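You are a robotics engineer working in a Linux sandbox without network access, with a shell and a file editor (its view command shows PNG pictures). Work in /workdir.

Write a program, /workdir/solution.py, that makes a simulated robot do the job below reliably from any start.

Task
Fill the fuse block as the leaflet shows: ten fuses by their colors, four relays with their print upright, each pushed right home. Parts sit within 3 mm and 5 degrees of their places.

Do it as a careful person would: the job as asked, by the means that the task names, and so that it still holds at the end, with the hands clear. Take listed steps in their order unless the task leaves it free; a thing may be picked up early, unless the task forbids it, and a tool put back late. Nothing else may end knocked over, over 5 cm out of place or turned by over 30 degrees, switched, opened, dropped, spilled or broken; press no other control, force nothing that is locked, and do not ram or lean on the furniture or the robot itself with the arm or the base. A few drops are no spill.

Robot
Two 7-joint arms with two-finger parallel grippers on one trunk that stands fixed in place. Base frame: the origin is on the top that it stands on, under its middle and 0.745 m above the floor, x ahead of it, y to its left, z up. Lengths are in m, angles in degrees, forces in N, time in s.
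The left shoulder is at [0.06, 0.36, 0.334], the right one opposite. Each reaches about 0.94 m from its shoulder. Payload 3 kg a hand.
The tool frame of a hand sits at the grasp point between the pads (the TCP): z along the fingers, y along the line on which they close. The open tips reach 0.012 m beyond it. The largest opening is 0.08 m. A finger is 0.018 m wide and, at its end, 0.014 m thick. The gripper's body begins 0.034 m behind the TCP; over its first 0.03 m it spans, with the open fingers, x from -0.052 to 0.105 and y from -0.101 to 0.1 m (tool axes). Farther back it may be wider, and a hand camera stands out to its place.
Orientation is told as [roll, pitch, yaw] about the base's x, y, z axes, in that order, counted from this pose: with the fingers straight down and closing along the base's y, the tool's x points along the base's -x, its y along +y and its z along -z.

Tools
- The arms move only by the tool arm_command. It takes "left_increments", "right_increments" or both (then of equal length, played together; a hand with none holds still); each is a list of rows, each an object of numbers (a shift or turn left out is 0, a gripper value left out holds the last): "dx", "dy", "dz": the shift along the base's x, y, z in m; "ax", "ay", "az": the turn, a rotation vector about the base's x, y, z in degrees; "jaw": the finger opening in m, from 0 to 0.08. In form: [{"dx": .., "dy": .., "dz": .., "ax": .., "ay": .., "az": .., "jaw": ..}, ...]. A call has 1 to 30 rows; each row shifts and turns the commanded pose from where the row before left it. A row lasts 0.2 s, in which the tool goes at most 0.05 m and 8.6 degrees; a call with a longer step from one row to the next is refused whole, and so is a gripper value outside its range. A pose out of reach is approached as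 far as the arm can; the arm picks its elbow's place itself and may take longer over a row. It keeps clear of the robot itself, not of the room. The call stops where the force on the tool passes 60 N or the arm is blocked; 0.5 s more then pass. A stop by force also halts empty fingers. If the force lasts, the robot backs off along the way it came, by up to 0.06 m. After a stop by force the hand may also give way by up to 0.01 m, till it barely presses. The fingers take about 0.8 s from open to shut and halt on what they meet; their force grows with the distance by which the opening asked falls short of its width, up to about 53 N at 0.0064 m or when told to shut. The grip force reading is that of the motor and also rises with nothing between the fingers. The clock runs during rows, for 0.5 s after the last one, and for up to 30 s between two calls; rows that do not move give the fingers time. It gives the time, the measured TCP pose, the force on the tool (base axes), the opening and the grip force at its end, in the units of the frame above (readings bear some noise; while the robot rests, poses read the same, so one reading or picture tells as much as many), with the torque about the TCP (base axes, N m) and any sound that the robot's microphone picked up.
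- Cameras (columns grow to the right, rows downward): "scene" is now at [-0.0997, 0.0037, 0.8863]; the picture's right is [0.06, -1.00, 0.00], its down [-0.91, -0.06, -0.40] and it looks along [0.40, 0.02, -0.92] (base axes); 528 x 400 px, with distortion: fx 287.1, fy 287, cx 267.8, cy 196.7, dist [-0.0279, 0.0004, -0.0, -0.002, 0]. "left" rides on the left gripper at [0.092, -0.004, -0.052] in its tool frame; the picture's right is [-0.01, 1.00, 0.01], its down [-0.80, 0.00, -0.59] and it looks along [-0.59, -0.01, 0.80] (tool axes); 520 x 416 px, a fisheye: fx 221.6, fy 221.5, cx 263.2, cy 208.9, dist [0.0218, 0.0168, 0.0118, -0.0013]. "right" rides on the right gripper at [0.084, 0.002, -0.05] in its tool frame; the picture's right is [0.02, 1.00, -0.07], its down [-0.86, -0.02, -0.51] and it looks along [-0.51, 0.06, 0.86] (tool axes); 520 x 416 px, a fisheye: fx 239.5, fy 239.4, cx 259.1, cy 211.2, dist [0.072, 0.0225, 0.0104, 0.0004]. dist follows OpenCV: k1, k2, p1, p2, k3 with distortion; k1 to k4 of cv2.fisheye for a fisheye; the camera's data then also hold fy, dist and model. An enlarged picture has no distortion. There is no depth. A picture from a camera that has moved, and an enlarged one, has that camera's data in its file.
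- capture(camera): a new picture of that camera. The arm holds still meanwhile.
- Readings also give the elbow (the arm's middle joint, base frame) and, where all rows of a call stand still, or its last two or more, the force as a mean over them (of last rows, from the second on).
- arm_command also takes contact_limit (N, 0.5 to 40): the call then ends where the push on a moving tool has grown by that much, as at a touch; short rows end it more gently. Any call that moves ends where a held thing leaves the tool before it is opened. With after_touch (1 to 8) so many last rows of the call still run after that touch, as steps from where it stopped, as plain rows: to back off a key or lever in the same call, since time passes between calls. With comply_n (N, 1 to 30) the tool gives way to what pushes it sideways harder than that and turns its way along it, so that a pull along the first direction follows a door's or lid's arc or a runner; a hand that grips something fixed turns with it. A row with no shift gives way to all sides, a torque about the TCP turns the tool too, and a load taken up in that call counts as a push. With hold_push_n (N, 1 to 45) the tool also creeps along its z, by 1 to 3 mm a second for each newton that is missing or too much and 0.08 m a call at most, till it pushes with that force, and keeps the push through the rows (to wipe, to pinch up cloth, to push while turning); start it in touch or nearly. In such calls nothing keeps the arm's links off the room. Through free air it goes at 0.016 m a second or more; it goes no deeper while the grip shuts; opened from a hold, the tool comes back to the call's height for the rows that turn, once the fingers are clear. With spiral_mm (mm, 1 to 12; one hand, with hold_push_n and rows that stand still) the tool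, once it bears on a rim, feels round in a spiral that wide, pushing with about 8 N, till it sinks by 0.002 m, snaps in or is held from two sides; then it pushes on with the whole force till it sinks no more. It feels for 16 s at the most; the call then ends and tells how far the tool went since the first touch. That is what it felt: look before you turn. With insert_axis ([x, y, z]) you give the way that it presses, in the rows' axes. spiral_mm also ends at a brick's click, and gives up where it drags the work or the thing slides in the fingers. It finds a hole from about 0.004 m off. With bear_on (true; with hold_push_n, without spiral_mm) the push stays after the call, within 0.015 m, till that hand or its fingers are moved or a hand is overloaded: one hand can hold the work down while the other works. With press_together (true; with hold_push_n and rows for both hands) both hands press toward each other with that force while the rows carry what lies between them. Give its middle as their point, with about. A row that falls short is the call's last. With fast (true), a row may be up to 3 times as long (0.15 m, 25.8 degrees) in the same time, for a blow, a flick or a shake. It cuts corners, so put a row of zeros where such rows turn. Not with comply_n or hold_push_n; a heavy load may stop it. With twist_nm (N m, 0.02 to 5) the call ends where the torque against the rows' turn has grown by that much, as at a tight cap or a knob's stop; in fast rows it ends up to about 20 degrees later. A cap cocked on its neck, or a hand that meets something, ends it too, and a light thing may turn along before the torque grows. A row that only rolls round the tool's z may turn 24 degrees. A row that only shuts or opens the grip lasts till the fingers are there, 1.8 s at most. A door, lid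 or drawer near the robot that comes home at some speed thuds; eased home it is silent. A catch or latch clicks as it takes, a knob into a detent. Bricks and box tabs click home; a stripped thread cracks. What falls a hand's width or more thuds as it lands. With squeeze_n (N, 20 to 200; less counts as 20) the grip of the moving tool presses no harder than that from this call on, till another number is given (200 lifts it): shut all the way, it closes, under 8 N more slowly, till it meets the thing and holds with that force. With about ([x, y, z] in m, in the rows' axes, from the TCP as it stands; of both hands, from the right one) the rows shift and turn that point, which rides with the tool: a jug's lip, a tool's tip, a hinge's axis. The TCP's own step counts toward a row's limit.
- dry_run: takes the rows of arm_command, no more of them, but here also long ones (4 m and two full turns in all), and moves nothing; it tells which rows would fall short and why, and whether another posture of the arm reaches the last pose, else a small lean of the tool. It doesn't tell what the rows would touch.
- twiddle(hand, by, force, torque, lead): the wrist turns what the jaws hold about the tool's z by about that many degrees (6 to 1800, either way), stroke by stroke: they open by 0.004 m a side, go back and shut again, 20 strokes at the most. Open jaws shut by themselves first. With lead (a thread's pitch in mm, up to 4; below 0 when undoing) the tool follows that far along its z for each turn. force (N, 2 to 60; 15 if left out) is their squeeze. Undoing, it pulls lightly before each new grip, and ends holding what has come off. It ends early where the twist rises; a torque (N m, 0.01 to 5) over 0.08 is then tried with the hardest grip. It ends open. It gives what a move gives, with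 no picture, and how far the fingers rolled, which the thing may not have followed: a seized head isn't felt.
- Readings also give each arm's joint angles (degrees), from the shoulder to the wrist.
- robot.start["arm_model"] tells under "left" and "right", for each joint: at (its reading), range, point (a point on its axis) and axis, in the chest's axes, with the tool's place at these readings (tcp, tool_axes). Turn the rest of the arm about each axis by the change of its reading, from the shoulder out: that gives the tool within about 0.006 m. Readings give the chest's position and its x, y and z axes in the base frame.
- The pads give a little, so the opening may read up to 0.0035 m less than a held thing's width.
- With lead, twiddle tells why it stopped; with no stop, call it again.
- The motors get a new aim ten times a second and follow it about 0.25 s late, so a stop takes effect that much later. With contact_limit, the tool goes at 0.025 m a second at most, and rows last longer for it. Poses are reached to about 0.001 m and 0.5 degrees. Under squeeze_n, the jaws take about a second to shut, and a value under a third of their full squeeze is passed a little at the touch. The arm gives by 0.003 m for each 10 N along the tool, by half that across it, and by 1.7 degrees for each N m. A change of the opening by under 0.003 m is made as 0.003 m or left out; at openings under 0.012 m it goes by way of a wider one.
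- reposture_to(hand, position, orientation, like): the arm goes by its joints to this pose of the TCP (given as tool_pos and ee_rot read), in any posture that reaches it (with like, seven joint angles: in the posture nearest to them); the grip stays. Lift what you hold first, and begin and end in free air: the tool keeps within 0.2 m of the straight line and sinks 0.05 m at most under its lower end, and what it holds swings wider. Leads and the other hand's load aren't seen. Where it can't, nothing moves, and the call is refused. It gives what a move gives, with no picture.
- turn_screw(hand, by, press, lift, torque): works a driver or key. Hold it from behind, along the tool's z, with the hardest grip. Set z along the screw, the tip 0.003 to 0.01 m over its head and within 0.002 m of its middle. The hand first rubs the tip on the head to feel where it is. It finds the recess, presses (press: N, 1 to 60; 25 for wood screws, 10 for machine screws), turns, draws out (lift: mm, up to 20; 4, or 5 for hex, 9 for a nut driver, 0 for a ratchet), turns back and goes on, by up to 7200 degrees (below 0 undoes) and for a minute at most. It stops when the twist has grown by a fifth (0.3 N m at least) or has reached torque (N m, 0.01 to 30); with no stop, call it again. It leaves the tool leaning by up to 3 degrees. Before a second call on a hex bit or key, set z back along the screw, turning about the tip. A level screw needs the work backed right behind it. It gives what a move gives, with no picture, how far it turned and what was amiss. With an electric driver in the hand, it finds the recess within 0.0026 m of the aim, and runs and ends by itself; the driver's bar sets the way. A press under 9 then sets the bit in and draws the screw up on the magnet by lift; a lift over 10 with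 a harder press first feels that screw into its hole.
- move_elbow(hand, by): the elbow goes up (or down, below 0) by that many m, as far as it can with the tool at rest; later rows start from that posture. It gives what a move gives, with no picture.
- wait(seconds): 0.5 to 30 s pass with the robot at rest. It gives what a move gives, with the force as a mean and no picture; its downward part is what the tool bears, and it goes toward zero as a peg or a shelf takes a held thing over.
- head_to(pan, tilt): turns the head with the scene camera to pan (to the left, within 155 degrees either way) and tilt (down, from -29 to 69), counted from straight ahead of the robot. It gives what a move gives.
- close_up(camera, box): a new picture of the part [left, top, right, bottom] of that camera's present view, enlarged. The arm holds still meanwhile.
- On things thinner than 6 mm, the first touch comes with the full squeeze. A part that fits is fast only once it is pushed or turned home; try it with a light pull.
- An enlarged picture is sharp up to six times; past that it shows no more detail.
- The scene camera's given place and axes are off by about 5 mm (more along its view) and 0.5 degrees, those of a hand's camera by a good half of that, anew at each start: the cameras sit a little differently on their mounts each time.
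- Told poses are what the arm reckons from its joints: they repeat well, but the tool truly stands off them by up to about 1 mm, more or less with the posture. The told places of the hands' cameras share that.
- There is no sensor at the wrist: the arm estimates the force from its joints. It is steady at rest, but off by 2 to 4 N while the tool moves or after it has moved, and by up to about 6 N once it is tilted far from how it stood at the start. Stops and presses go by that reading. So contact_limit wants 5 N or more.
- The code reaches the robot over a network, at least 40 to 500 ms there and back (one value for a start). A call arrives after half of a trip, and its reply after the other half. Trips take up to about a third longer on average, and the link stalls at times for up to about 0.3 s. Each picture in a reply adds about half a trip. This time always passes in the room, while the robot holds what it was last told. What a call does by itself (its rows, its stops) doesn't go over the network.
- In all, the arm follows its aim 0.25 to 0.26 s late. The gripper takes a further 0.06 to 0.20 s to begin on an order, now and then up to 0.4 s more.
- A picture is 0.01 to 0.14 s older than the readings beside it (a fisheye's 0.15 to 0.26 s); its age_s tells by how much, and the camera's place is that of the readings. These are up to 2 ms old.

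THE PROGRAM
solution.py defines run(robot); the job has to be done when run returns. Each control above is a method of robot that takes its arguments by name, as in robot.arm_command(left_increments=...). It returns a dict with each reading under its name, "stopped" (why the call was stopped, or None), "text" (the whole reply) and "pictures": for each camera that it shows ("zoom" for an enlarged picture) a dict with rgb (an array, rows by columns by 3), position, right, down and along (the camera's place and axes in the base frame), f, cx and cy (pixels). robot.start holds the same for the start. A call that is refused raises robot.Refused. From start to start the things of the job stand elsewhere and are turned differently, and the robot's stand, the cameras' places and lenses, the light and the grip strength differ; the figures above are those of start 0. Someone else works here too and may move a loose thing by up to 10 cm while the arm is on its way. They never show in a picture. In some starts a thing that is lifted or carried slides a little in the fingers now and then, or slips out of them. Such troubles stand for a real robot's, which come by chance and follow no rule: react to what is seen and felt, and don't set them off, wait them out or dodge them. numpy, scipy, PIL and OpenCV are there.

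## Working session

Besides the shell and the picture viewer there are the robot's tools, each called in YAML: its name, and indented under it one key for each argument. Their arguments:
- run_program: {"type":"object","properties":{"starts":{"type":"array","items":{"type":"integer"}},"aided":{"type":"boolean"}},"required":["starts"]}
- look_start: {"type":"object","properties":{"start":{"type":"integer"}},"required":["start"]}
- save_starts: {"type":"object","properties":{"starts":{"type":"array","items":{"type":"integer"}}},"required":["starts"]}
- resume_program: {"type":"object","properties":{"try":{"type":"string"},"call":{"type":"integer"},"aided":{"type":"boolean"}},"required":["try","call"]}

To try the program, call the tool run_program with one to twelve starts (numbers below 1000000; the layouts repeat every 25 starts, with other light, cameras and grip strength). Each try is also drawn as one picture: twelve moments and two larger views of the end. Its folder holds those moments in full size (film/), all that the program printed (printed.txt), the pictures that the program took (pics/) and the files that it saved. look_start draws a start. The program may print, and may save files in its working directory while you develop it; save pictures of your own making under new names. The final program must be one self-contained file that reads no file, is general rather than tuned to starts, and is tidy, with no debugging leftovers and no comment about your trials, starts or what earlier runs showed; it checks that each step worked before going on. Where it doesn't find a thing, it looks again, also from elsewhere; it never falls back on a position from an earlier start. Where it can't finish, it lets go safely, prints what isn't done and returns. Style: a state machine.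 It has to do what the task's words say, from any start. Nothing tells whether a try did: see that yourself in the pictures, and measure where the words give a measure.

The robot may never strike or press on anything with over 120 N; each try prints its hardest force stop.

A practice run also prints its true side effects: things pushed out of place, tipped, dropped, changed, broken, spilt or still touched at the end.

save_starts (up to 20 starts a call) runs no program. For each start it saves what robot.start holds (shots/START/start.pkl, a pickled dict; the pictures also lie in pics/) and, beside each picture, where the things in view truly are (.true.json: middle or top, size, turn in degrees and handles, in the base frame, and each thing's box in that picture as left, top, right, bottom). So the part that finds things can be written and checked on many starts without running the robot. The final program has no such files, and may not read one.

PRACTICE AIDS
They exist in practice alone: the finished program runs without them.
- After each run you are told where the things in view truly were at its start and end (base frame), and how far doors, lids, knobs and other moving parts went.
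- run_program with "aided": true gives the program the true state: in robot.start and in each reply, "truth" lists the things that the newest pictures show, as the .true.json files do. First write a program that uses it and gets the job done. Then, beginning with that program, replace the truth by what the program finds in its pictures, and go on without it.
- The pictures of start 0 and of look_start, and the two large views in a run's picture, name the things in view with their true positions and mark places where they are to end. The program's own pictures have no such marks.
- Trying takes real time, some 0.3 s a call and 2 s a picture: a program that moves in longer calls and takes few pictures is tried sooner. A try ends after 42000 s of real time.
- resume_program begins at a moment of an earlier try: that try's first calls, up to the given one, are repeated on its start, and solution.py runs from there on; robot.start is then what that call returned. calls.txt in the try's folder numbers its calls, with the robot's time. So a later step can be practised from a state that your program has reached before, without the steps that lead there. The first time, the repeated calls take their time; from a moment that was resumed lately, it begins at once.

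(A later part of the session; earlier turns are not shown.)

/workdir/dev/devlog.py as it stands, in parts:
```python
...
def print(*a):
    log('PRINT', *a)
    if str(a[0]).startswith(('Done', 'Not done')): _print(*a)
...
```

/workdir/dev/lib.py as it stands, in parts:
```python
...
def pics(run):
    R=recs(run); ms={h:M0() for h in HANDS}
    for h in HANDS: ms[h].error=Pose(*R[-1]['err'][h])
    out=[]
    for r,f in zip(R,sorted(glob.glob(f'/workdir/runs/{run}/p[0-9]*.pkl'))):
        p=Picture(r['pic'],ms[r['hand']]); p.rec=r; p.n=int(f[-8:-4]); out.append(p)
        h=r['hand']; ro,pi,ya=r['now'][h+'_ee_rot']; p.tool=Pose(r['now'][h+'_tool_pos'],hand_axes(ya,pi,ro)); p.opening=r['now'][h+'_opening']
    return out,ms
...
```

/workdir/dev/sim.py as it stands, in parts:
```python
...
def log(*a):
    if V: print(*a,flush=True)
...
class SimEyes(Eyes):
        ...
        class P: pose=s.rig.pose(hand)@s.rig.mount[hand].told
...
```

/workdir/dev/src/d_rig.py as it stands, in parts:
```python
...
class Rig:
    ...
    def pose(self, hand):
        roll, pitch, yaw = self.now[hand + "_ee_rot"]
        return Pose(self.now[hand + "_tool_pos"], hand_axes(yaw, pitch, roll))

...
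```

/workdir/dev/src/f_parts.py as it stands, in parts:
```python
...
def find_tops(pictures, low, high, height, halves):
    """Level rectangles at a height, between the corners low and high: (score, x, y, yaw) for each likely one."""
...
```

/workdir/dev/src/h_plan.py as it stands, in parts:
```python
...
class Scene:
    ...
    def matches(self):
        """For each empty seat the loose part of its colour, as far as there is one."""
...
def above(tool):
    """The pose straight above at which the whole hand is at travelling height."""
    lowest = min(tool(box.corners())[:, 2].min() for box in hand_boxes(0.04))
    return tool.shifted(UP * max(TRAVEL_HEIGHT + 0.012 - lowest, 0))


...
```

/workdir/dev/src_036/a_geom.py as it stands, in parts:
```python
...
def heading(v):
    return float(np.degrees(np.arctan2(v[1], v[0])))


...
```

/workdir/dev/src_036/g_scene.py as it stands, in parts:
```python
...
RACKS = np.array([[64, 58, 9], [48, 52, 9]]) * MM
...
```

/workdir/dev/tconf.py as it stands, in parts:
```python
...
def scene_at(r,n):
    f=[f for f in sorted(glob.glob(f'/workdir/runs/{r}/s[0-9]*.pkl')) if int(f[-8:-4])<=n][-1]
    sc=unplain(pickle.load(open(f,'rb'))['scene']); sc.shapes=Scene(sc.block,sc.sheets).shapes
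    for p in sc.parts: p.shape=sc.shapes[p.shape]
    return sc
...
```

run_program:
  starts: [1005,1014,1024]
  aided: true

```text
start 1005: the program ran to its end; ended at 2508 s after 1733 calls; force stops 0; side effects: none; picture: runs/043_start1005/film.png
truly, at the start (base frame, m): maxi fuse middle [0.155, 0.138, 0.02], turned -143.0 degrees; maxi fuse middle [0.324, 0.181, 0.002], turned -107.0 degrees; maxi fuse middle [0.179, 0.097, 0.02], turned -148.0 degrees; maxi fuse middle [0.36, 0.105, 0.002], turned -33.0 degrees; maxi fuse middle [0.168, 0.035, 0.002], turned 22.0 degrees; maxi fuse middle [0.391, 0.318, 0.002], turned -60.0 degrees; maxi fuse middle [0.496, 0.217, 0.002], turned 60.0 degrees; maxi fuse middle [0.232, 0.13, 0.02], turned 37.0 degrees; maxi fuse middle [0.382, 0.221, 0.002], turned -88.0 degrees; maxi fuse middle [0.388, 0.174, 0.002], turned -78.0 degrees; cube relay middle [0.267, -0.251, 0.011], turned -69.0 degrees; cube relay middle [0.193, -0.245, 0.011], turned 126.0 degrees; cube relay middle [0.445, -0.275, 0.011], turned 79.0 degrees; cube relay middle [0.379, -0.284, 0.022], turned -5.0 degrees; leaflet middle [0.597, -0.08, 0.14], turned -89.0 degrees; outlet nut middle [0.47, 0.408, 0.004], turned -39.0 degrees
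truly, at the end (base frame, m): maxi fuse middle [0.32, -0.123, 0.04], turned 5.0 degrees; maxi fuse middle [0.312, -0.04, 0.04], turned -175.0 degrees; maxi fuse middle [0.306, 0.022, 0.04], turned -175.0 degrees; maxi fuse middle [0.31, -0.019, 0.04], turned -175.0 degrees; maxi fuse middle [0.316, -0.081, 0.04], turned 5.0 degrees; maxi fuse middle [0.318, -0.102, 0.04], turned -175.0 degrees; maxi fuse middle [0.304, 0.043, 0.04], turned -175.0 degrees; maxi fuse middle [0.314, -0.061, 0.04], turned 5.0 degrees; maxi fuse middle [0.308, 0.002, 0.041], turned -175.0 degrees; maxi fuse middle [0.321, -0.143, 0.041], turned -175.0 degrees; cube relay middle [0.37, -0.072, 0.044], turned 5.0 degrees; cube relay middle [0.375, -0.124, 0.044], turned 5.0 degrees; cube relay middle [0.36, 0.034, 0.043], turned 6.0 degrees; cube relay middle [0.366, -0.019, 0.044], turned 5.0 degrees; water outlet middle [0.398, 0.625, 0.022], turned -75.0 degrees; leaflet middle [0.589, 0.598, 0.14], turned -85.0 degrees
Done: all fuses and relays are right home.

start 1014: the program ran to its end; ended at 4232 s after 2628 calls; force stops 2, the hardest at 80 N; side effects: none; picture: runs/043_start1014/film.png
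truly, at the start (base frame, m): maxi fuse middle [0.159, 0.116, 0.018], turned -165.0 degrees; maxi fuse middle [0.171, 0.237, 0.0], turned 92.0 degrees; maxi fuse middle [0.235, 0.085, 0.018], turned -165.0 degrees; maxi fuse middle [0.146, 0.165, 0.018], turned 10.0 degrees; maxi fuse middle [0.205, -0.088, 0.0], turned 173.0 degrees; maxi fuse middle [0.312, 0.133, 0.0], turned 172.0 degrees; maxi fuse middle [0.308, 0.264, 0.0], turned 156.0 degrees; maxi fuse middle [0.323, 0.196, 0.0], turned 81.0 degrees; maxi fuse middle [0.4, 0.08, 0.0], turned 150.0 degrees; maxi fuse middle [0.165, 0.092, 0.018], turned 15.0 degrees; cube relay middle [0.123, -0.136, 0.009], turned 20.0 degrees; cube relay middle [0.246, -0.318, 0.009], turned 45.0 degrees; cube relay middle [0.452, -0.201, 0.009], turned 153.0 degrees; cube relay middle [0.468, -0.332, 0.009], turned -131.0 degrees; leaflet middle [0.575, 0.034, 0.127], turned -83.0 degrees; outlet nut middle [0.364, 0.316, 0.001], turned -44.0 degrees
truly, at the end (base frame, m): maxi fuse middle [0.289, -0.071, 0.04], turned -174.0 degrees; maxi fuse middle [0.299, -0.158, 0.04], turned -174.0 degrees; maxi fuse middle [0.282, -0.005, 0.041], turned 6.0 degrees; maxi fuse middle [0.146, 0.165, 0.018], turned 10.0 degrees; maxi fuse middle [0.294, -0.114, 0.041], turned -174.0 degrees; maxi fuse middle [0.312, 0.133, 0.0], turned 172.0 degrees; maxi fuse middle [0.174, -0.092, 0.0], turned 90.0 degrees; maxi fuse middle [0.323, 0.196, 0.0], turned 81.0 degrees; maxi fuse middle [0.4, 0.08, 0.0], turned 150.0 degrees; maxi fuse middle [0.165, 0.092, 0.018], turned 15.0 degrees; cube relay middle [0.351, -0.103, 0.043], turned 7.0 degrees; cube relay middle [0.339, 0.008, 0.043], turned 6.0 degrees; cube relay middle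 [0.357, -0.159, 0.043], turned 6.0 degrees; cube relay middle [0.345, -0.047, 0.043], turned 6.0 degrees; water outlet middle [0.389, 0.584, 0.02], turned -27.0 degrees; leaflet middle [0.557, 0.571, 0.127], turned -84.0 degrees
Not done: relay 1 from the left; relay 2 from the left; relay 3 from the left; relay 4 from the left; fuse 2 from the left; fuse 5 from the left; fuse 9 from the left; fuse 4 from the left; fuse 7 from the left; fuse 1 from the left; fuse 8 from the left; fuse 6 from the left; fuse 3 from the left; fuse 10 from the left

start 1024: the program ran to its end; ended at 2426 s after 1663 calls; force stops 2, the hardest at 60 N; side effects: none; picture: runs/043_start1024/film.png
truly, at the start (base frame, m): maxi fuse middle [0.264, 0.048, 0.001], turned -166.0 degrees; maxi fuse middle [0.196, 0.241, 0.001], turned -8.0 degrees; maxi fuse middle [0.337, 0.12, 0.018], turned 180.0 degrees; maxi fuse middle [0.169, 0.023, 0.001], turned -46.0 degrees; maxi fuse middle [0.401, 0.144, 0.018], turned 180.0 degrees; maxi fuse middle [0.318, 0.251, 0.001], turned 120.0 degrees; maxi fuse middle [0.4, 0.12, 0.018], turned 175.0 degrees; maxi fuse middle [0.4, 0.096, 0.018], turned -177.0 degrees; maxi fuse middle [0.337, 0.073, 0.018], turned 0.0 degrees; maxi fuse middle [0.444, 0.021, 0.001], turned -170.0 degrees; cube relay middle [0.208, -0.305, 0.021], turned -39.0 degrees; cube relay middle [0.201, -0.356, 0.021], turned 123.0 degrees; cube relay middle [0.437, -0.251, 0.01], turned 55.0 degrees; cube relay middle [0.331, -0.283, 0.01], turned 19.0 degrees; outlet nut middle [0.532, 0.361, 0.002], turned -92.0 degrees; outlet nut middle [0.471, 0.348, 0.002], turned -141.0 degrees
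truly, at the end (base frame, m): maxi fuse middle [0.317, -0.033, 0.04], turned -2.0 degrees; maxi fuse middle [0.312, -0.181, 0.04], turned 178.0 degrees; maxi fuse middle [0.315, -0.097, 0.04], turned 178.0 degrees; maxi fuse middle [0.314, -0.139, 0.04], turned -2.0 degrees; maxi fuse middle [0.316, -0.076, 0.04], turned 178.0 degrees; maxi fuse middle [0.313, -0.16, 0.04], turned 178.0 degrees; maxi fuse middle [0.318, -0.012, 0.04], turned 178.0 degrees; maxi fuse middle [0.315, -0.118, 0.04], turned 178.0 degrees; maxi fuse middle [0.317, -0.055, 0.04], turned -2.0 degrees; maxi fuse middle [0.311, -0.202, 0.04], turned 178.0 degrees; cube relay middle [0.369, -0.136, 0.042], turned -2.0 degrees; cube relay middle [0.367, -0.19, 0.042], turned -2.0 degrees; cube relay middle [0.373, -0.029, 0.042], turned -2.0 degrees; cube relay middle [0.371, -0.082, 0.042], turned -2.0 degrees; scrap dish middle [0.309, 0.684, 0.012], turned -56.0 degrees; water outlet middle [0.483, 0.53, 0.021], turned -100.0 degrees
Done: all fuses and relays are right home.
```

```bash
cd /workdir; for s in 1005 1024; do echo "--- $s"; grep "FAULT\|PRINT" runs/043_start$s/log.txt | cut -c1-110;  grep -h "^PLAY\|^TOP" runs/043_start$s/log.txt | tr '\n' ' '; echo; done; echo --- 1014; grep -n "FAULT\|PRINT\|^PLAN\|^PLAY\|^TOP\|== SURVEY\|limit at" runs/043_start1014/log.txt | sed 's/ from the left//; s/\[0. 0. 0.\]//' | cut -c1-130 | tail -75
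```

```text
--- 1005
FAULT release ('relay', 1)
PRINT PRESS: relay 2 from the left doesn't stand in its seat
PRINT HAND_OVER: the relay has slid in the fingers
FAULT flip
PRINT INSERT: the pins aren't in their slots, so the fuse is laid down and taken anew
FAULT release ('fuse', 3)
PRINT PRESS: fuse 4 from the left doesn't stand in its seat
FAULT release ('fuse', 7)
PRINT PRESS: fuse 8 from the left doesn't stand in its seat
PRINT Done: all fuses and relays are right home.
TOP 1.8 TOP 11.0 PLAY 0.6 TOP 6.4 TOP 1.0 TOP 1.9 PLAY 4.9 PLAY 0.2 TOP 5.5 PLAY 0.3 TOP 4.3 PLAY 0.5 TOP 2.7 TOP -6.3 PLAY 0.3 TOP 4.8 PLAY 0.5 TOP 5.2 TOP -6.2 PLAY 0.3 TOP 5.0 PLAY 0.3 TOP 5.6 PLAY 0.4 TOP 4.1 PLAY 0.3 TOP 4.7 
--- 1024
FAULT release ('relay', 1)
PRINT PRESS: relay 2 from the left doesn't stand in its seat
FAULT flip
PRINT INSERT: the pins aren't in their slots, so the fuse is laid down and taken anew
FAULT release ('fuse', 3)
PRINT PRESS: fuse 4 from the left doesn't stand in its seat
FAULT release ('fuse', 7)
PRINT PRESS: fuse 8 from the left doesn't stand in its seat
PRINT Done: all fuses and relays are right home.
PLAY 0.7 TOP 6.0 TOP 10.5 PLAY 0.6 TOP 6.1 PLAY 0.5 TOP 5.9 PLAY 0.5 TOP 6.3 PLAY 3.7 TOP -7.5 TOP -7.4 PLAY 0.2 TOP 3.0 
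--- 1014
279:PLAN relay 2  fit right 0.5 [ 0.473 -0.328  0.008] 
298:== SURVEY relay 2
373:PLAN relay 2  move right 5.7 [ 0.554 -0.361  0.009] 
408:PLAN relay 2  fit right 0.5 [ 0.487 -0.323  0.008] 
440:FAULT release ('relay', 1)
462:TOP 11.3
464:PRINT PRESS: relay 2 doesn't stand in its seat
468:== SURVEY relay 2
518:== SURVEY relay 2
577:PLAN relay 2  fit right 0.2 [ 0.345 -0.053  0.059] 
618:TOP 1.6
634:PLAN relay 3  fit left 1.7 [ 0.118 -0.138  0.009] 
698:TOP 0.7
712:PLAN relay 4  fit right 0.2 [ 0.457 -0.203  0.01 ] 
771:PLAN relay 4  fit left 0.5 [ 0.152 -0.021  0.019] 
813:TOP 0.2
831:PLAN fuse 2  fit right 0.8 [0.235 0.085 0.024] 
849:FAULT flip
866:   #647 964.8 arm_c r [0.3468, 0.0125, 0.1805] [-175.1, -76.3, -93.5] 0.0455 [0.2, 2.8, 3.2] [31, 23, -3, 150, 118, 102, -175]
867:PRINT HAND_OVER: stopped in row 4 (right hand): the force on the tool passed its limit at 80 N (the readings are from after th
868:TROUBLE HAND_OVER stopped in row 4 (right hand): the force on the tool passed its limit at 80 N (the readings are from after t
870:   #648 966.2 arm_c r [0.3466, -0.0215, 0.1882] [-177.6, -70.4, -90.5] 0.0455 [-1.1, 1.1, 4.1] [26, 26, -5, 151, 111, 110, -17
871:PRINT RECOVER: stopped in row 3 (right hand): the force on the tool passed its limit at 78 N (the readings are from after the 
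872:TROUBLE RECOVER stopped in row 3 (right hand): the force on the tool passed its limit at 78 N (the readings are from after the
900:PLAY 5.2
901:PRINT INSERT: the pins aren't in their slots, so the fuse is laid down and taken anew
934:PLAN fuse 2  fit left 0.8 [ 0.132 -0.084 -0.   ] 
993:PLAN fuse 5  wipe right 12.7 [ 0.178  0.237 -0.001] [0.05 0.   0.  ]
1017:PLAN fuse 5  move right 6.6 [ 0.225  0.237 -0.   ] 
1056:PLAN fuse 5  fit right 1.1 [0.159 0.116 0.024] 
1097:PLAN fuse 9  fit right 1.8 [ 0.149 -0.022  0.001] 
1155:PLAN fuse 4  move left 4.1 [ 0.204 -0.095  0.001] 
1194:PLAN fuse 4  fit left 1.4 [ 0.18  -0.063  0.   ] 
1233:FAULT release ('fuse', 3)
1252:TOP -7.8
1254:PRINT PRESS: fuse 4 doesn't stand in its seat
1258:== SURVEY fuse 4
1295:== SURVEY fuse 4
1365:== SURVEY fuse 4
1439:== SURVEY fuse 4
1494:PLAN fuse 7  move right 4.0 [ 0.281 -0.054  0.04 ] 
1539:== SURVEY fuse 7
1581:== SURVEY fuse 7
1665:== SURVEY fuse 7
1728:== SURVEY fuse 7
1782:PLAN fuse 7  fit left 1.6 [ 0.12  -0.08  -0.001] 
1838:PLAN fuse 1  move right 5.5 [ 0.31   0.27  -0.001] 
1875:== SURVEY fuse 1
1918:== SURVEY fuse 1
1993:== SURVEY fuse 1
2054:== SURVEY fuse 1
2105:PLAN fuse 1  move right 2.9 [ 0.432  0.298 -0.001] 
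2141:== SURVEY fuse 1
2183:== SURVEY fuse 1
2262:== SURVEY fuse 1
2315:== SURVEY fuse 1
2360:PLAN fuse 1  move right 3.1 [ 0.431  0.297 -0.001] 
2396:== SURVEY fuse 1
2438:== SURVEY fuse 1
2513:== SURVEY fuse 1
2590:== SURVEY fuse 1
2633:PLAN fuse 1  move right 3.0 [ 0.43   0.298 -0.   ] 
2671:== SURVEY fuse 1
2714:== SURVEY fuse 1
2798:== SURVEY fuse 1
2852:== SURVEY fuse 1
2895:PLAN fuse 1  move right 3.2 [ 0.39   0.247 -0.   ] 
2931:== SURVEY fuse 1
2973:== SURVEY fuse 1
3029:== SURVEY fuse 1
3101:== SURVEY fuse 1
3145:PLAN fuse 1  move left 3.2 [ 0.39   0.158 -0.   ] 
3183:== SURVEY fuse 1
3235:== SURVEY fuse 1
3325:PRINT Not done: relay 1; relay 2 from the left; relay 3 from the left; relay 4 from the left; fuse 2 from the left; fuse 5 fr
```

```bash
cd /workdir; L=runs/043_start1014/log.txt; sed -n 849,878p $L | grep -v GRIP | cut -c1-175; grep -n "STUDY\|CAND" $L | grep " 0\.1[45][0-9]* *0\.1[56]" | cut -c1-120 | head -20; sed -n '1494,1538p' $L | grep -v "#\|GRIP" | cut -c1-140
```

```text
FAULT flip
== HAND_OVER fuse 2 from the left
MEET 1.0 1.7 [0.35 0.08 0.17]
   #636 948.6 repos r [0.2259, 0.0558, 0.1981] [27.2, -40.2, 98.0] 0.0285 [-1.1, -0.7, 2.3] [46, -2, 8, 147, 68, 51, -105] dq 5 
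   #637 950.9 repos r [0.3507, 0.053, 0.1694] [-179.3, -87.5, -91.4] 0.0285 [-1.8, -2.8, 28.1] [37, 19, -1, 149, 127, 85, -170] dq 2 
   #638 953.4 repos l [0.3663, 0.366, 0.2238] [-40.8, -36.4, -45.5] 0.0 [-0.8, 0.7, -0.3] [-20, -12, -4, 154, 40, 78, -107] dq 2 
   #639 955.7 repos l [0.35, 0.17, 0.1715] [3.3, -89.1, -93.6] 0.0 [0.2, -0.1, 0.4] [-7, 10, 3, 160, 86, 89, -171] dq 1 
   #640 956.8 arm_c l [0.3505, 0.1142, 0.1698] [-3.3, -89.1, -86.7] 0.0445 [-0.3, 1.3, -1.6] [-1, 11, 9, 160, 97, 86, -171]  
   #641 close_up left [195, 167, 344, 315] wall 930 cpu 127
   #642 close_up right [169, 203, 369, 389] wall 931 cpu 127
   #643 958.3 arm_c l [0.3503, 0.0991, 0.1697] [12.4, -89.6, -102.4] 0.0445 [-0.5, 3.2, -1.6] [0, 12, 11, 159, 100, 85, -172]  
   #644 960.1 arm_c l [0.3507, 0.0795, 0.1687] [11.0, -89.6, -101.0] 0.0445 [0.1, 1.4, -1.4] [1, 12, 13, 158, 103, 84, -172]  
   #645 961.5 arm_c l [0.3501, 0.0794, 0.1696] [18.3, -89.6, -108.4] 0.0285 [-2.2, 1.8, 1.8] [1, 12, 13, 158, 103, 84, -172]  
   #646 963.3 arm_c r [0.351, 0.0517, 0.1679] [177.8, -88.0, -88.3] 0.0455 [-0.5, -0.7, 2.0] [37, 18, -1, 149, 126, 85, -170]  
   #647 964.8 arm_c r [0.3468, 0.0125, 0.1805] [-175.1, -76.3, -93.5] 0.0455 [0.2, 2.8, 3.2] [31, 23, -3, 150, 118, 102, -175]  stopped in row 4 (right hand): the force on the
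PRINT HAND_OVER: stopped in row 4 (right hand): the force on the tool passed its limit at 80 N (the readings are from after the stop); the commanded pose is now the measured o
TROUBLE HAND_OVER stopped in row 4 (right hand): the force on the tool passed its limit at 80 N (the readings are from after the stop); the commanded pose is now the measured 
== RECOVER fuse 2 from the left
   #648 966.2 arm_c r [0.3466, -0.0215, 0.1882] [-177.6, -70.4, -90.5] 0.0455 [-1.1, 1.1, 4.1] [26, 26, -5, 151, 111, 110, -177]  stopped in row 3 (right hand): the force on t
PRINT RECOVER: stopped in row 3 (right hand): the force on the tool passed its limit at 78 N (the readings are from after the stop); the commanded pose is now the measured one
TROUBLE RECOVER stopped in row 3 (right hand): the force on the tool passed its limit at 78 N (the readings are from after the stop); the commanded pose is now the measured on
== RECOVER fuse 2 from the left
   #649 967.9 arm_c r [0.3466, -0.0214, 0.2493] [-176.2, -70.5, -92.0] 0.0455 [-0.7, 0.0, 1.3] [26, 12, -4, 156, 113, 106, -170]  
   #650 969.3 arm_c l [0.3501, 0.0795, 0.2269] [12.3, -89.6, -102.4] 0.0285 [-0.9, 1.3, -1.1] [1, -1, 14, 163, 104, 85, -162]  
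== INSERT fuse 2 from the left
   #651 971.7 repos r [0.3792, -0.2572, 0.2677] [55.9, -45.9, 41.5] 0.0455 [-0.1, 0.1, 0.7] [-4, -12, -7, 152, 54, 87, -106] dq 1 
   #652 974.0 repos r [0.2996, -0.6197, 0.3604] [0.0, 0.0, 0.1] 0.0455 [1.2, 0.9, -0.2] [-38, -36, -8, 148, -5, 67, -42] dq 1 
PLAN fuse 7 from the left  move right 4.0 [ 0.281 -0.054  0.04 ] [0. 0. 0.]
== PICK fuse 7 from the left
CONFIRM 0.55 0.51 [0.4 0.1 0. ]
== LAY fuse 7 from the left
   REFUSED reposture_to reposture_to was refused: it found no way there; nothing moved {'position': [0.158, -0.105, 0.125], 'orientation': [
   REFUSED reposture_to reposture_to was refused: it found no way there; nothing moved {'position': [0.206, -0.007, 0.154], 'orientation': [
STUDY fuse [ 0.1201 -0.0802 -0.001 ] [ 0.  1. -0.] score 0.66 hue 136 sat 0.48 False 3
```

```bash
cd /workdir
L=runs/043_start1014/log.txt; grep -n "STUDY\|CAND" $L | grep "0\.1[45][0-9]* *0\.1[56]" | cut -c1-120 | head -20; grep -n "== SURVEY\|== CHOOSE" $L | head -8; sed -n '1838,1875p;2105,2141p' $L | grep -v "#\|REFUSED" | cut -c1-140; cd dev; python - <<'E'
from tconf import *
r='043_start1014'
for f in sorted(glob.glob(f'/workdir/runs/{r}/s[0-9]*.pkl'))[12:19]:
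    n=int(f[-8:-4]); sc=scene_at(r,n); m=sc.matches()
    print(n,[(str(s)[:7],p.pose.p.round(3)[:2].tolist()) for s,p in m.items()][:3],'unmatched',[(p.pose.p.round(3).tolist(),round(p.score,2),round(heading(p.colour))) for p in sc.parts if p not in m.values()],len(sc.clutter),len(sc.racks))
E
```

```text
83:CAND fuse [0.145 0.166 0.021] 0.61
122:STUDY fuse [0.1456 0.1645 0.0236] [0. 0. 1.] score 0.74 hue 135 sat 0.45 False 3
333:CAND fuse [0.145 0.166 0.023] 0.61
347:STUDY fuse [0.1459 0.1642 0.0241] [0. 0. 1.] score 0.67 hue 134 sat 0.39 False 3
556:CAND fuse [0.145 0.165 0.023] 0.63
1289:CAND fuse [0.145 0.166 0.023] 0.65
1340:STUDY fuse [0.146  0.1642 0.0233] [0. 0. 1.] score 0.71 hue 134 sat 0.39 False 3
47:== SURVEY 
196:== CHOOSE 
278:== CHOOSE relay 1 from the left
298:== SURVEY relay 2 from the left
372:== CHOOSE relay 2 from the left
407:== CHOOSE relay 2 from the left
468:== SURVEY relay 2 from the left
518:== SURVEY relay 2 from the left
PLAN fuse 1 from the left  move right 5.5 [ 0.31   0.27  -0.001] [0. 0. 0.]
== PICK fuse 1 from the left
CONFIRM 0.66 0.65 [ 0.2 -0.1  0. ]
  GRIP 0.75 [-0.6 -0.5 -0.3] [ 0.3  0.2 -1.1] *
  GRIP 0.75 [-0.8 -0.5 -0.2] [ 0.2 -0.  -0.9] 
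  GRIP 0.70 [-6.2 -0.4 -0.6] [ 0.7 23.1 -0.8] 
== LAY fuse 1 from the left
STUDY fuse [ 0.4315  0.2976 -0.0012] [1.   0.03 0.  ] score 0.63 hue 24 sat 0.75 False 3
== SURVEY fuse 1 from the left
PLAN fuse 1 from the left  move right 2.9 [ 0.432  0.298 -0.001] [0. 0. 0.]
== PICK fuse 1 from the left
CONFIRM 0.66 0.62 [-0.1  0.2  0. ]
  GRIP 0.70 [ 0.7 -0.  -1.1] [-0.3  0.3 -0.2] *
  GRIP 0.69 [ 1.1  0.1 -3.6] [ 0.3 -8.5 -0.6] 
  GRIP 0.68 [ 0.9 -0.1 -3.2] [-0.8 -6.4  0.2] 
== LAY fuse 1 from the left
STUDY fuse [ 0.4308  0.2972 -0.0013] [ 0.  1. -0.] score 0.66 hue 24 sat 0.75 False 3
== SURVEY fuse 1 from the left
784 [('fuse 5 ', [0.159, 0.116]), ('fuse 9 ', [0.149, -0.022]), ('fuse 4 ', [0.204, -0.095])] unmatched [] 25 2
812 [('fuse 9 ', [0.149, -0.022]), ('fuse 4 ', [0.204, -0.095]), ('fuse 7 ', [0.146, 0.164])] unmatched [] 25 2
852 [('fuse 4 ', [0.204, -0.095]), ('fuse 7 ', [0.146, 0.164]), ('fuse 1 ', [0.31, 0.27])] unmatched [] 25 2
882 [('fuse 4 ', [0.18, -0.063]), ('fuse 7 ', [0.146, 0.164]), ('fuse 1 ', [0.31, 0.27])] unmatched [] 25 2
1119 [('fuse 7 ', [0.281, -0.054]), ('fuse 1 ', [0.31, 0.27]), ('fuse 8 ', [0.313, 0.139])] unmatched [([0.466, 0.461, 0.042], np.float64(0.38), 14)] 22 2
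1354 [('fuse 7 ', [0.12, -0.08]), ('fuse 1 ', [0.31, 0.27]), ('fuse 8 ', [0.313, 0.139])] unmatched [([0.466, 0.461, 0.042], np.float64(0.38), 16)] 24 2
1392 [('fuse 1 ', [0.31, 0.27]), ('fuse 8 ', [0.313, 0.139]), ('fuse 6 ', [0.329, 0.194])] unmatched [([0.466, 0.461, 0.042], np.float64(0.38), 16)] 24 2
```

```bash
cd /workdir/dev; python - <<'E'
from tconf import *
r='043_start1014'
for n in (882,1119,1392):
    sc=scene_at(r,n); print(n)
    for b in sc.bulky: print('  bulky',b.pose.p.round(3),b.half.round(3),round(heading(b.pose.R[:,0])))
    for b in sc.racks: print('  rack',b.pose.p.round(3),b.half.round(3),round(heading(b.pose.R[:,0])))
E
sed -n '/^def find_racks/,$p' src/g_scene.py; sed -n 302,324p src/h_plan.py; sed -n '/    def fetch/,$p' src/h_plan.py
```

```text
882
  bulky [ 0.246  0.536 -0.005] [0.066 0.087 0.15 ] 0
  rack [0.191 0.126 0.004] [0.065 0.059 0.009] 104
  rack [ 0.334 -0.289  0.004] [0.049 0.053 0.009] 92
1119
  bulky [ 0.246  0.536 -0.005] [0.066 0.087 0.15 ] 0
  bulky [ 0.194  0.125 -0.005] [0.074 0.074 0.15 ] 0
  rack [0.191 0.125 0.004] [0.065 0.059 0.009] 104
  rack [ 0.333 -0.289  0.004] [0.049 0.053 0.009] 92
1392
  bulky [ 0.246  0.536 -0.005] [0.066 0.087 0.15 ] 0
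  bulky [ 0.194  0.125 -0.005] [0.074 0.074 0.15 ] 0
  rack [0.191 0.126 0.004] [0.065 0.059 0.009] 106
  rack [ 0.334 -0.289  0.004] [0.049 0.053 0.009] 94
def find_racks(pictures, low, high, block):
    """The two slabs in which fuses and relays may stand."""
    racks = []
    for half in RACKS * block.scale:
        score, x, y, yaw = max(find_tops(pictures, low, high, block.table + 2 * half[2], half[:2]), default=[0] * 4)
        if score > 0.38:
            racks.append(Box(Pose([x, y, block.table + half[2]], turn(UP, yaw)), half + MM * np.array([1, 1, 0])))
    return racks


class TableMap:
    """The table from above: where it is bare wood, and where something stands that isn't known."""
    STEP = 2.5 * MM

    def __init__(self, pictures, low, high, table, known):
        self.table = table
        self.points = plane(Pose([0, 0, table + 0.01]), *(np.arange(a, b, self.STEP) for a, b in zip(low, high)))
        layers = np.full((len(pictures), *self.points.shape), np.inf, np.float32)
        for layer, picture in zip(layers, pictures):
            seen = picture.shows(self.points)
            layer[seen] = np.log(picture.sample(self.points)[seen] / picture.mount.white + 10)
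        views = np.isfinite(layers).sum(0, keepdims=True)
        image = np.nan_to_num(np.take_along_axis(np.sort(layers, 0), views // 2, 0)[0], posinf=0)
        wood = free = ~self.taken(known) & (views[0, ..., 0] > 0)
        for _ in range(5):
            off = image - np.median(image[wood], 0)
            spread = np.cov(off[wood].T) + 0.1 ** 2 + 0.015 ** 2 * np.eye(3)
            strange = np.sqrt((off @ np.linalg.inv(spread) * off).sum(-1))
            wood = free & (strange < np.percentile(strange[free], 60))
        self.bare = ndimage.binary_opening(strange < 4.5, iterations=2)
        outline = cv2.convexHull(blobs(self.bare, 1)[0][:, ::-1].astype(np.int32))
        top = cv2.fillConvexPoly(np.zeros(self.bare.shape, np.uint8), outline, 1)
        self.inside = ndimage.distance_transform_edt(np.pad(top, 1))[1:-1, 1:-1] * self.STEP

    def taken(self, known):
        covered = np.any([box.hides(self.points - 0.01 * UP, 50 * UP) for box in known], 0)
        return ndimage.binary_dilation(covered, iterations=6)

    def foreign(self, known):
        return ndimage.binary_opening((self.inside > 0.01) & ~self.bare & ~self.taken(known))

    def box(self, patch, margin, height):
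        places = self.points[tuple(patch.T)][:, :2]
        return Box(Pose([*(places.min(0) + places.max(0)) / 2, self.table]), np.r_[np.ptp(places, axis=0) / 2 + margin, height])

    def bulky(self, known):
        """Boxes round the things that are so wide that they may well be tall."""
        solid = ndimage.binary_fill_holes(ndimage.binary_closing(self.foreign(known), iterations=2))
        cores = (ndimage.distance_transform_edt(solid) * self.STEP > 0.045) & (self.inside > 0.07)
        return [self.box(core, 0.05, 0.15) for core in blobs(cores, 1)]

    def clutter(self, known):
        boxes = []
        for patch in blobs(self.foreign(known), 6):
            height = min(1.2 * self.STEP * min(cv2.minAreaRect(patch.astype(np.int32))[1]), 0.058)
            boxes += [self.box(strip, 4 * MM, height) for strip in np.array_split(patch, 1 + np.ptp(patch[:, 0]) // 8)]
        return boxes

    def spots(self):
        """Points well inside the table's top."""
        return self.points[::4, ::4][self.inside[::4, ::4] > 0.07]
                   if not seat or grip_use(part.shape, grip, 2.5 * MM) != "move"]
        plans = []
        for width, group in itertools.groupby(options, lambda option: grip_width(part.shape, option[1])):
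            group = list(group)
            tools = [pose @ grip for _, grip in group]
            slacks = np.array([6, 4, 2.5]) * MM
            margins = np.array([np.minimum(self.scene.room(tools, width + 2 * slack, part), slack - MM) for slack in slacks])
            for (cost, grip), tool, margin, slack in zip(group, tools, margins.max(0), slacks[margins.argmax(0)]):
                if margin > 0.7 * MM:
                    cost += max(0, 1.6 - margin / (2.5 * MM))
                    plans += [Plan(cost, hand, tool, opening=width + 2 * slack, grip=grip) for hand in HANDS]
        plans.sort(key=lambda plan: plan.cost)
        # Only so much of the onward cost counts as could be saved if the part lay better.
        plain = sorted(options, key=lambda option: option[0])[:8] if seat else []
        least = min(filter(np.isfinite, (self.onward_cost(hand, grip, seat, part) for hand in HANDS for _, grip in plain)), default=0)
        for first in range(0, len(plans), 16):
            batch = plans[first:first + 16]
            for plan in batch if seat else ():
                plan.cost += max(0, self.onward_cost(plan.hand, plan.grip, seat, part) - least)
            if best := cheapest(self.reachable(batch)):
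                return best
        return Plan(np.inf)

    def fetch(self, wanted, seat):
        """The next thing to do to get at a part, and the part to do it with: itself, or one that is in its way."""
        for part in sorted(self.scene.parts, key=lambda part: part.pose.gap(wanted.pose)[0]):
            if part.pose.gap(wanted.pose)[0] < 0.1:
                plan = self.lift(part, part.pose, seat if part is wanted else None)
                if plan.cost > 8:
                    plan = cheapest([plan, self.drag(part, self.scene.seat_for(part))])
                if plan:
                    return part, plan
        return wanted, Plan(np.inf)
```

```bash
cd /workdir/dev; cat > track.py <<'E'
"""rack scores in all logged surveys"""
from tconf import *
from multiprocessing import Pool
def surveys(d):
    out=[]; cur=None
    for l in open(d+'/log.txt'):
        if l.startswith('== SURVEY'): cur=[]; out.append(cur)
        elif l.startswith(('CAND','STUDY','==')): cur=None
        m=re.match(r'\s+#(\d+) close_up',l)
        if m and cur is not None: cur.append(int(m[1]))
    return [o for o in out if len(o)>5]
def one(d):
    r=d.split('/')[-1]; P={p.n:p for p in pics(r)[0]}; out=[]
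    first=int(sorted(glob.glob(d+'/s[0-9]*.pkl'))[0][-8:-4])
    for ns in surveys(d)[:8]:
        sc=scene_at(r,max(first,ns[-1])); b=sc.block
        low, high = np.array([[-0.04, -0.5], [0.64, 0.53]]) + [0, b.pose.p[1]]; row=[]
        for half,known in zip(RACKS*b.scale,scene_at(r,first).racks):
            tops=sorted(find_tops([P[n] for n in ns],low,high,b.table+2*half[2],half[:2]),reverse=True)
            near=lambda t:np.hypot(t[1]-known.pose.p[0],t[2]-known.pose.p[1])<.012
            row+=[max([t[0] for t in tops if near(t)],default=0),max([t[0] for t in tops if not near(t)],default=0)]
        out.append((r,ns[0],*row))
    return out
if __name__=='__main__':
    ds=sorted(sum((glob.glob(f'/workdir/runs/{a}*') for a in sys.argv[1:]),[]))
    res=sum(Pool(2).map(one,ds,1),[]); a=np.array([r[2:] for r in res]); print(len(a)); print(np.percentile(a,[0,5,25,50,75,95,100],axis=0).round(2).T)
    for r in res:
        if min(r[2],r[4])<.47 or max(r[3],r[5])>.38: print(*r[:2],np.round(r[2:],2))
E
time OMP_NUM_THREADS=1 python track.py 032 033 034 035 043; grep -n "class Box" -B2 -A4 src/a_geom.py; grep -n "racks\|bulky" src/*.py sim.py fake.py | grep -v "^src/g_scene"
```

```text
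110
[[0.39 0.49 0.57 0.62 0.69 0.79 0.83]
 [0.   0.26 0.3  0.36 0.4  0.47 0.57]
 [0.   0.43 0.6  0.64 0.69 0.75 0.77]
 [0.   0.   0.28 0.31 0.33 0.43 0.71]]
032_start114 45 [0.62 0.38 0.7  0.  ]
032_start120 43 [0.78 0.4  0.73 0.3 ]
032_start120 254 [0.79 0.42 0.71 0.3 ]
032_start120 300 [0.78 0.4  0.73 0.28]
032_start120 366 [0.79 0.43 0.7  0.28]
032_start120 455 [0.76 0.42 0.71 0.3 ]
032_start120 537 [0.8  0.41 0.72 0.31]
032_start120 583 [0.77 0.4  0.75 0.29]
032_start120 643 [0.8  0.43 0.69 0.29]
032_start123 43 [0.77 0.47 0.63 0.27]
032_start123 764 [0.82 0.47 0.69 0.29]
032_start124 44 [0.53 0.32 0.44 0.26]
033_start111 44 [0.56 0.28 0.73 0.39]
033_start111 480 [0.57 0.3  0.75 0.42]
033_start111 589 [0.53 0.27 0.66 0.38]
033_start115 828 [0.62 0.45 0.66 0.33]
033_start118 259 [0.6  0.38 0.65 0.31]
033_start127 229 [0.7  0.54 0.73 0.29]
033_start127 338 [0.69 0.53 0.66 0.29]
033_start127 404 [0.69 0.57 0.69 0.28]
033_start127 771 [0.67 0.56 0.75 0.29]
034_start200 45 [0.69 0.43 0.73 0.32]
034_start200 640 [0.65 0.41 0.76 0.32]
034_start206 43 [0.56 0.44 0.56 0.34]
034_start206 181 [0.71 0.44 0.5  0.37]
034_start206 690 [0.57 0.37 0.64 0.39]
034_start206 929 [0.57 0.43 0.62 0.37]
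034_start206 1007 [0.62 0.38 0.57 0.4 ]
034_start206 1125 [0.65 0.46 0.59 0.34]
034_start206 1185 [0.58 0.4  0.47 0.31]
034_start206 1319 [0.62 0.46 0.64 0.37]
034_start209 298 [0.68 0.4  0.62 0.36]
034_start217 45 [0.67 0.38 0.74 0.44]
035_start208 45 [0.75 0.44 0.67 0.26]
035_start208 162 [0.74 0.45 0.66 0.3 ]
035_start208 343 [0.77 0.45 0.66 0.27]
035_start227 39 [0.66 0.49 0.58 0.28]
035_start231 53 [0.6  0.45 0.6  0.35]
035_start231 928 [0.63 0.42 0.68 0.42]
043_start1014 238 [0.58 0.41 0.58 0.27]
043_start1014 361 [0.51 0.4  0.58 0.25]
043_start1014 399 [0.57 0.39 0.62 0.26]
043_start1014 927 [0.54 0.4  0.66 0.27]
043_start1014 958 [0.39 0.39 0.63 0.  ]
043_start1014 1015 [0.57 0.41 0.63 0.26]
043_start1014 1076 [0.58 0.41 0.6  0.25]
043_start1024 43 [0.55 0.33 0.45 0.  ]
043_start1024 263 [0.54 0.31 0.42 0.  ]
043_start1024 362 [0.43 0.3  0.5  0.  ]
043_start1024 890 [0.51 0.29 0.   0.71]
043_start1024 957 [0.57 0.3  0.   0.69]
043_start1024 1057 [0.5  0.32 0.   0.66]
043_start1024 1351 [0.48 0.31 0.   0.66]
043_start1024 1408 [0.51 0.29 0.   0.6 ]
src/h_plan.py:23:        self.seats, self.parts, self.racks, self.bulky, self.clutter, self.misses = [], [], [], [], [], []
src/h_plan.py:77:        return TRUNK + [sheet.box for sheet in self.sheets] + self.block.boxes + self.racks + self.bulky + seated
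src/h_plan.py:399:            tracks = [np.arange(0, length + MM, 5 * MM)[:, None] * way for way in turn(UP, np.arange(0, 360, 7.5)[:, None]) @ EX]
src/h_plan.py:400:            gaps = [box_gaps([part.pose.shifted(shift) for shift in track], pieces, others) for track in tracks]
src/h_plan.py:401:            tracks = [track for track, gap in zip(tracks, gaps) if gap.min() > min(gap[0], 2 * MM) - MM and starts]
src/h_plan.py:402:            for track in tracks[::1 + len(tracks) // 10]:
src/i_eyes.py:103:        """Find the racks, the loose parts and all else on the table. Later attempts also look for parts in odd places."""
src/i_eyes.py:106:        scene.racks = find_racks(pictures, low, high - [0, 0.25], scene.block) or scene.racks
src/i_eyes.py:108:        bulky = table.bulky(scene.solids())
src/i_eyes.py:109:        scene.bulky += bulky
src/i_eyes.py:110:        self.rig.obstacles += bulky
sim.py:66:    b=Box(Pose([0.31,sc.block.pose.p[1]+0.62,0]),np.array([0.14,0.09,0.15])); sc.bulky=[b]; rig.obstacles.append(b)
fake.py:12:        sc.racks=find_racks(ps,low,high,b)
fake.py:21:    for k in ('seats','parts','racks','clutter','spots'): setattr(sc,k,getattr(old,k))
real	1m42.223s
user	2m59.461s
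sys	0m9.749s
```

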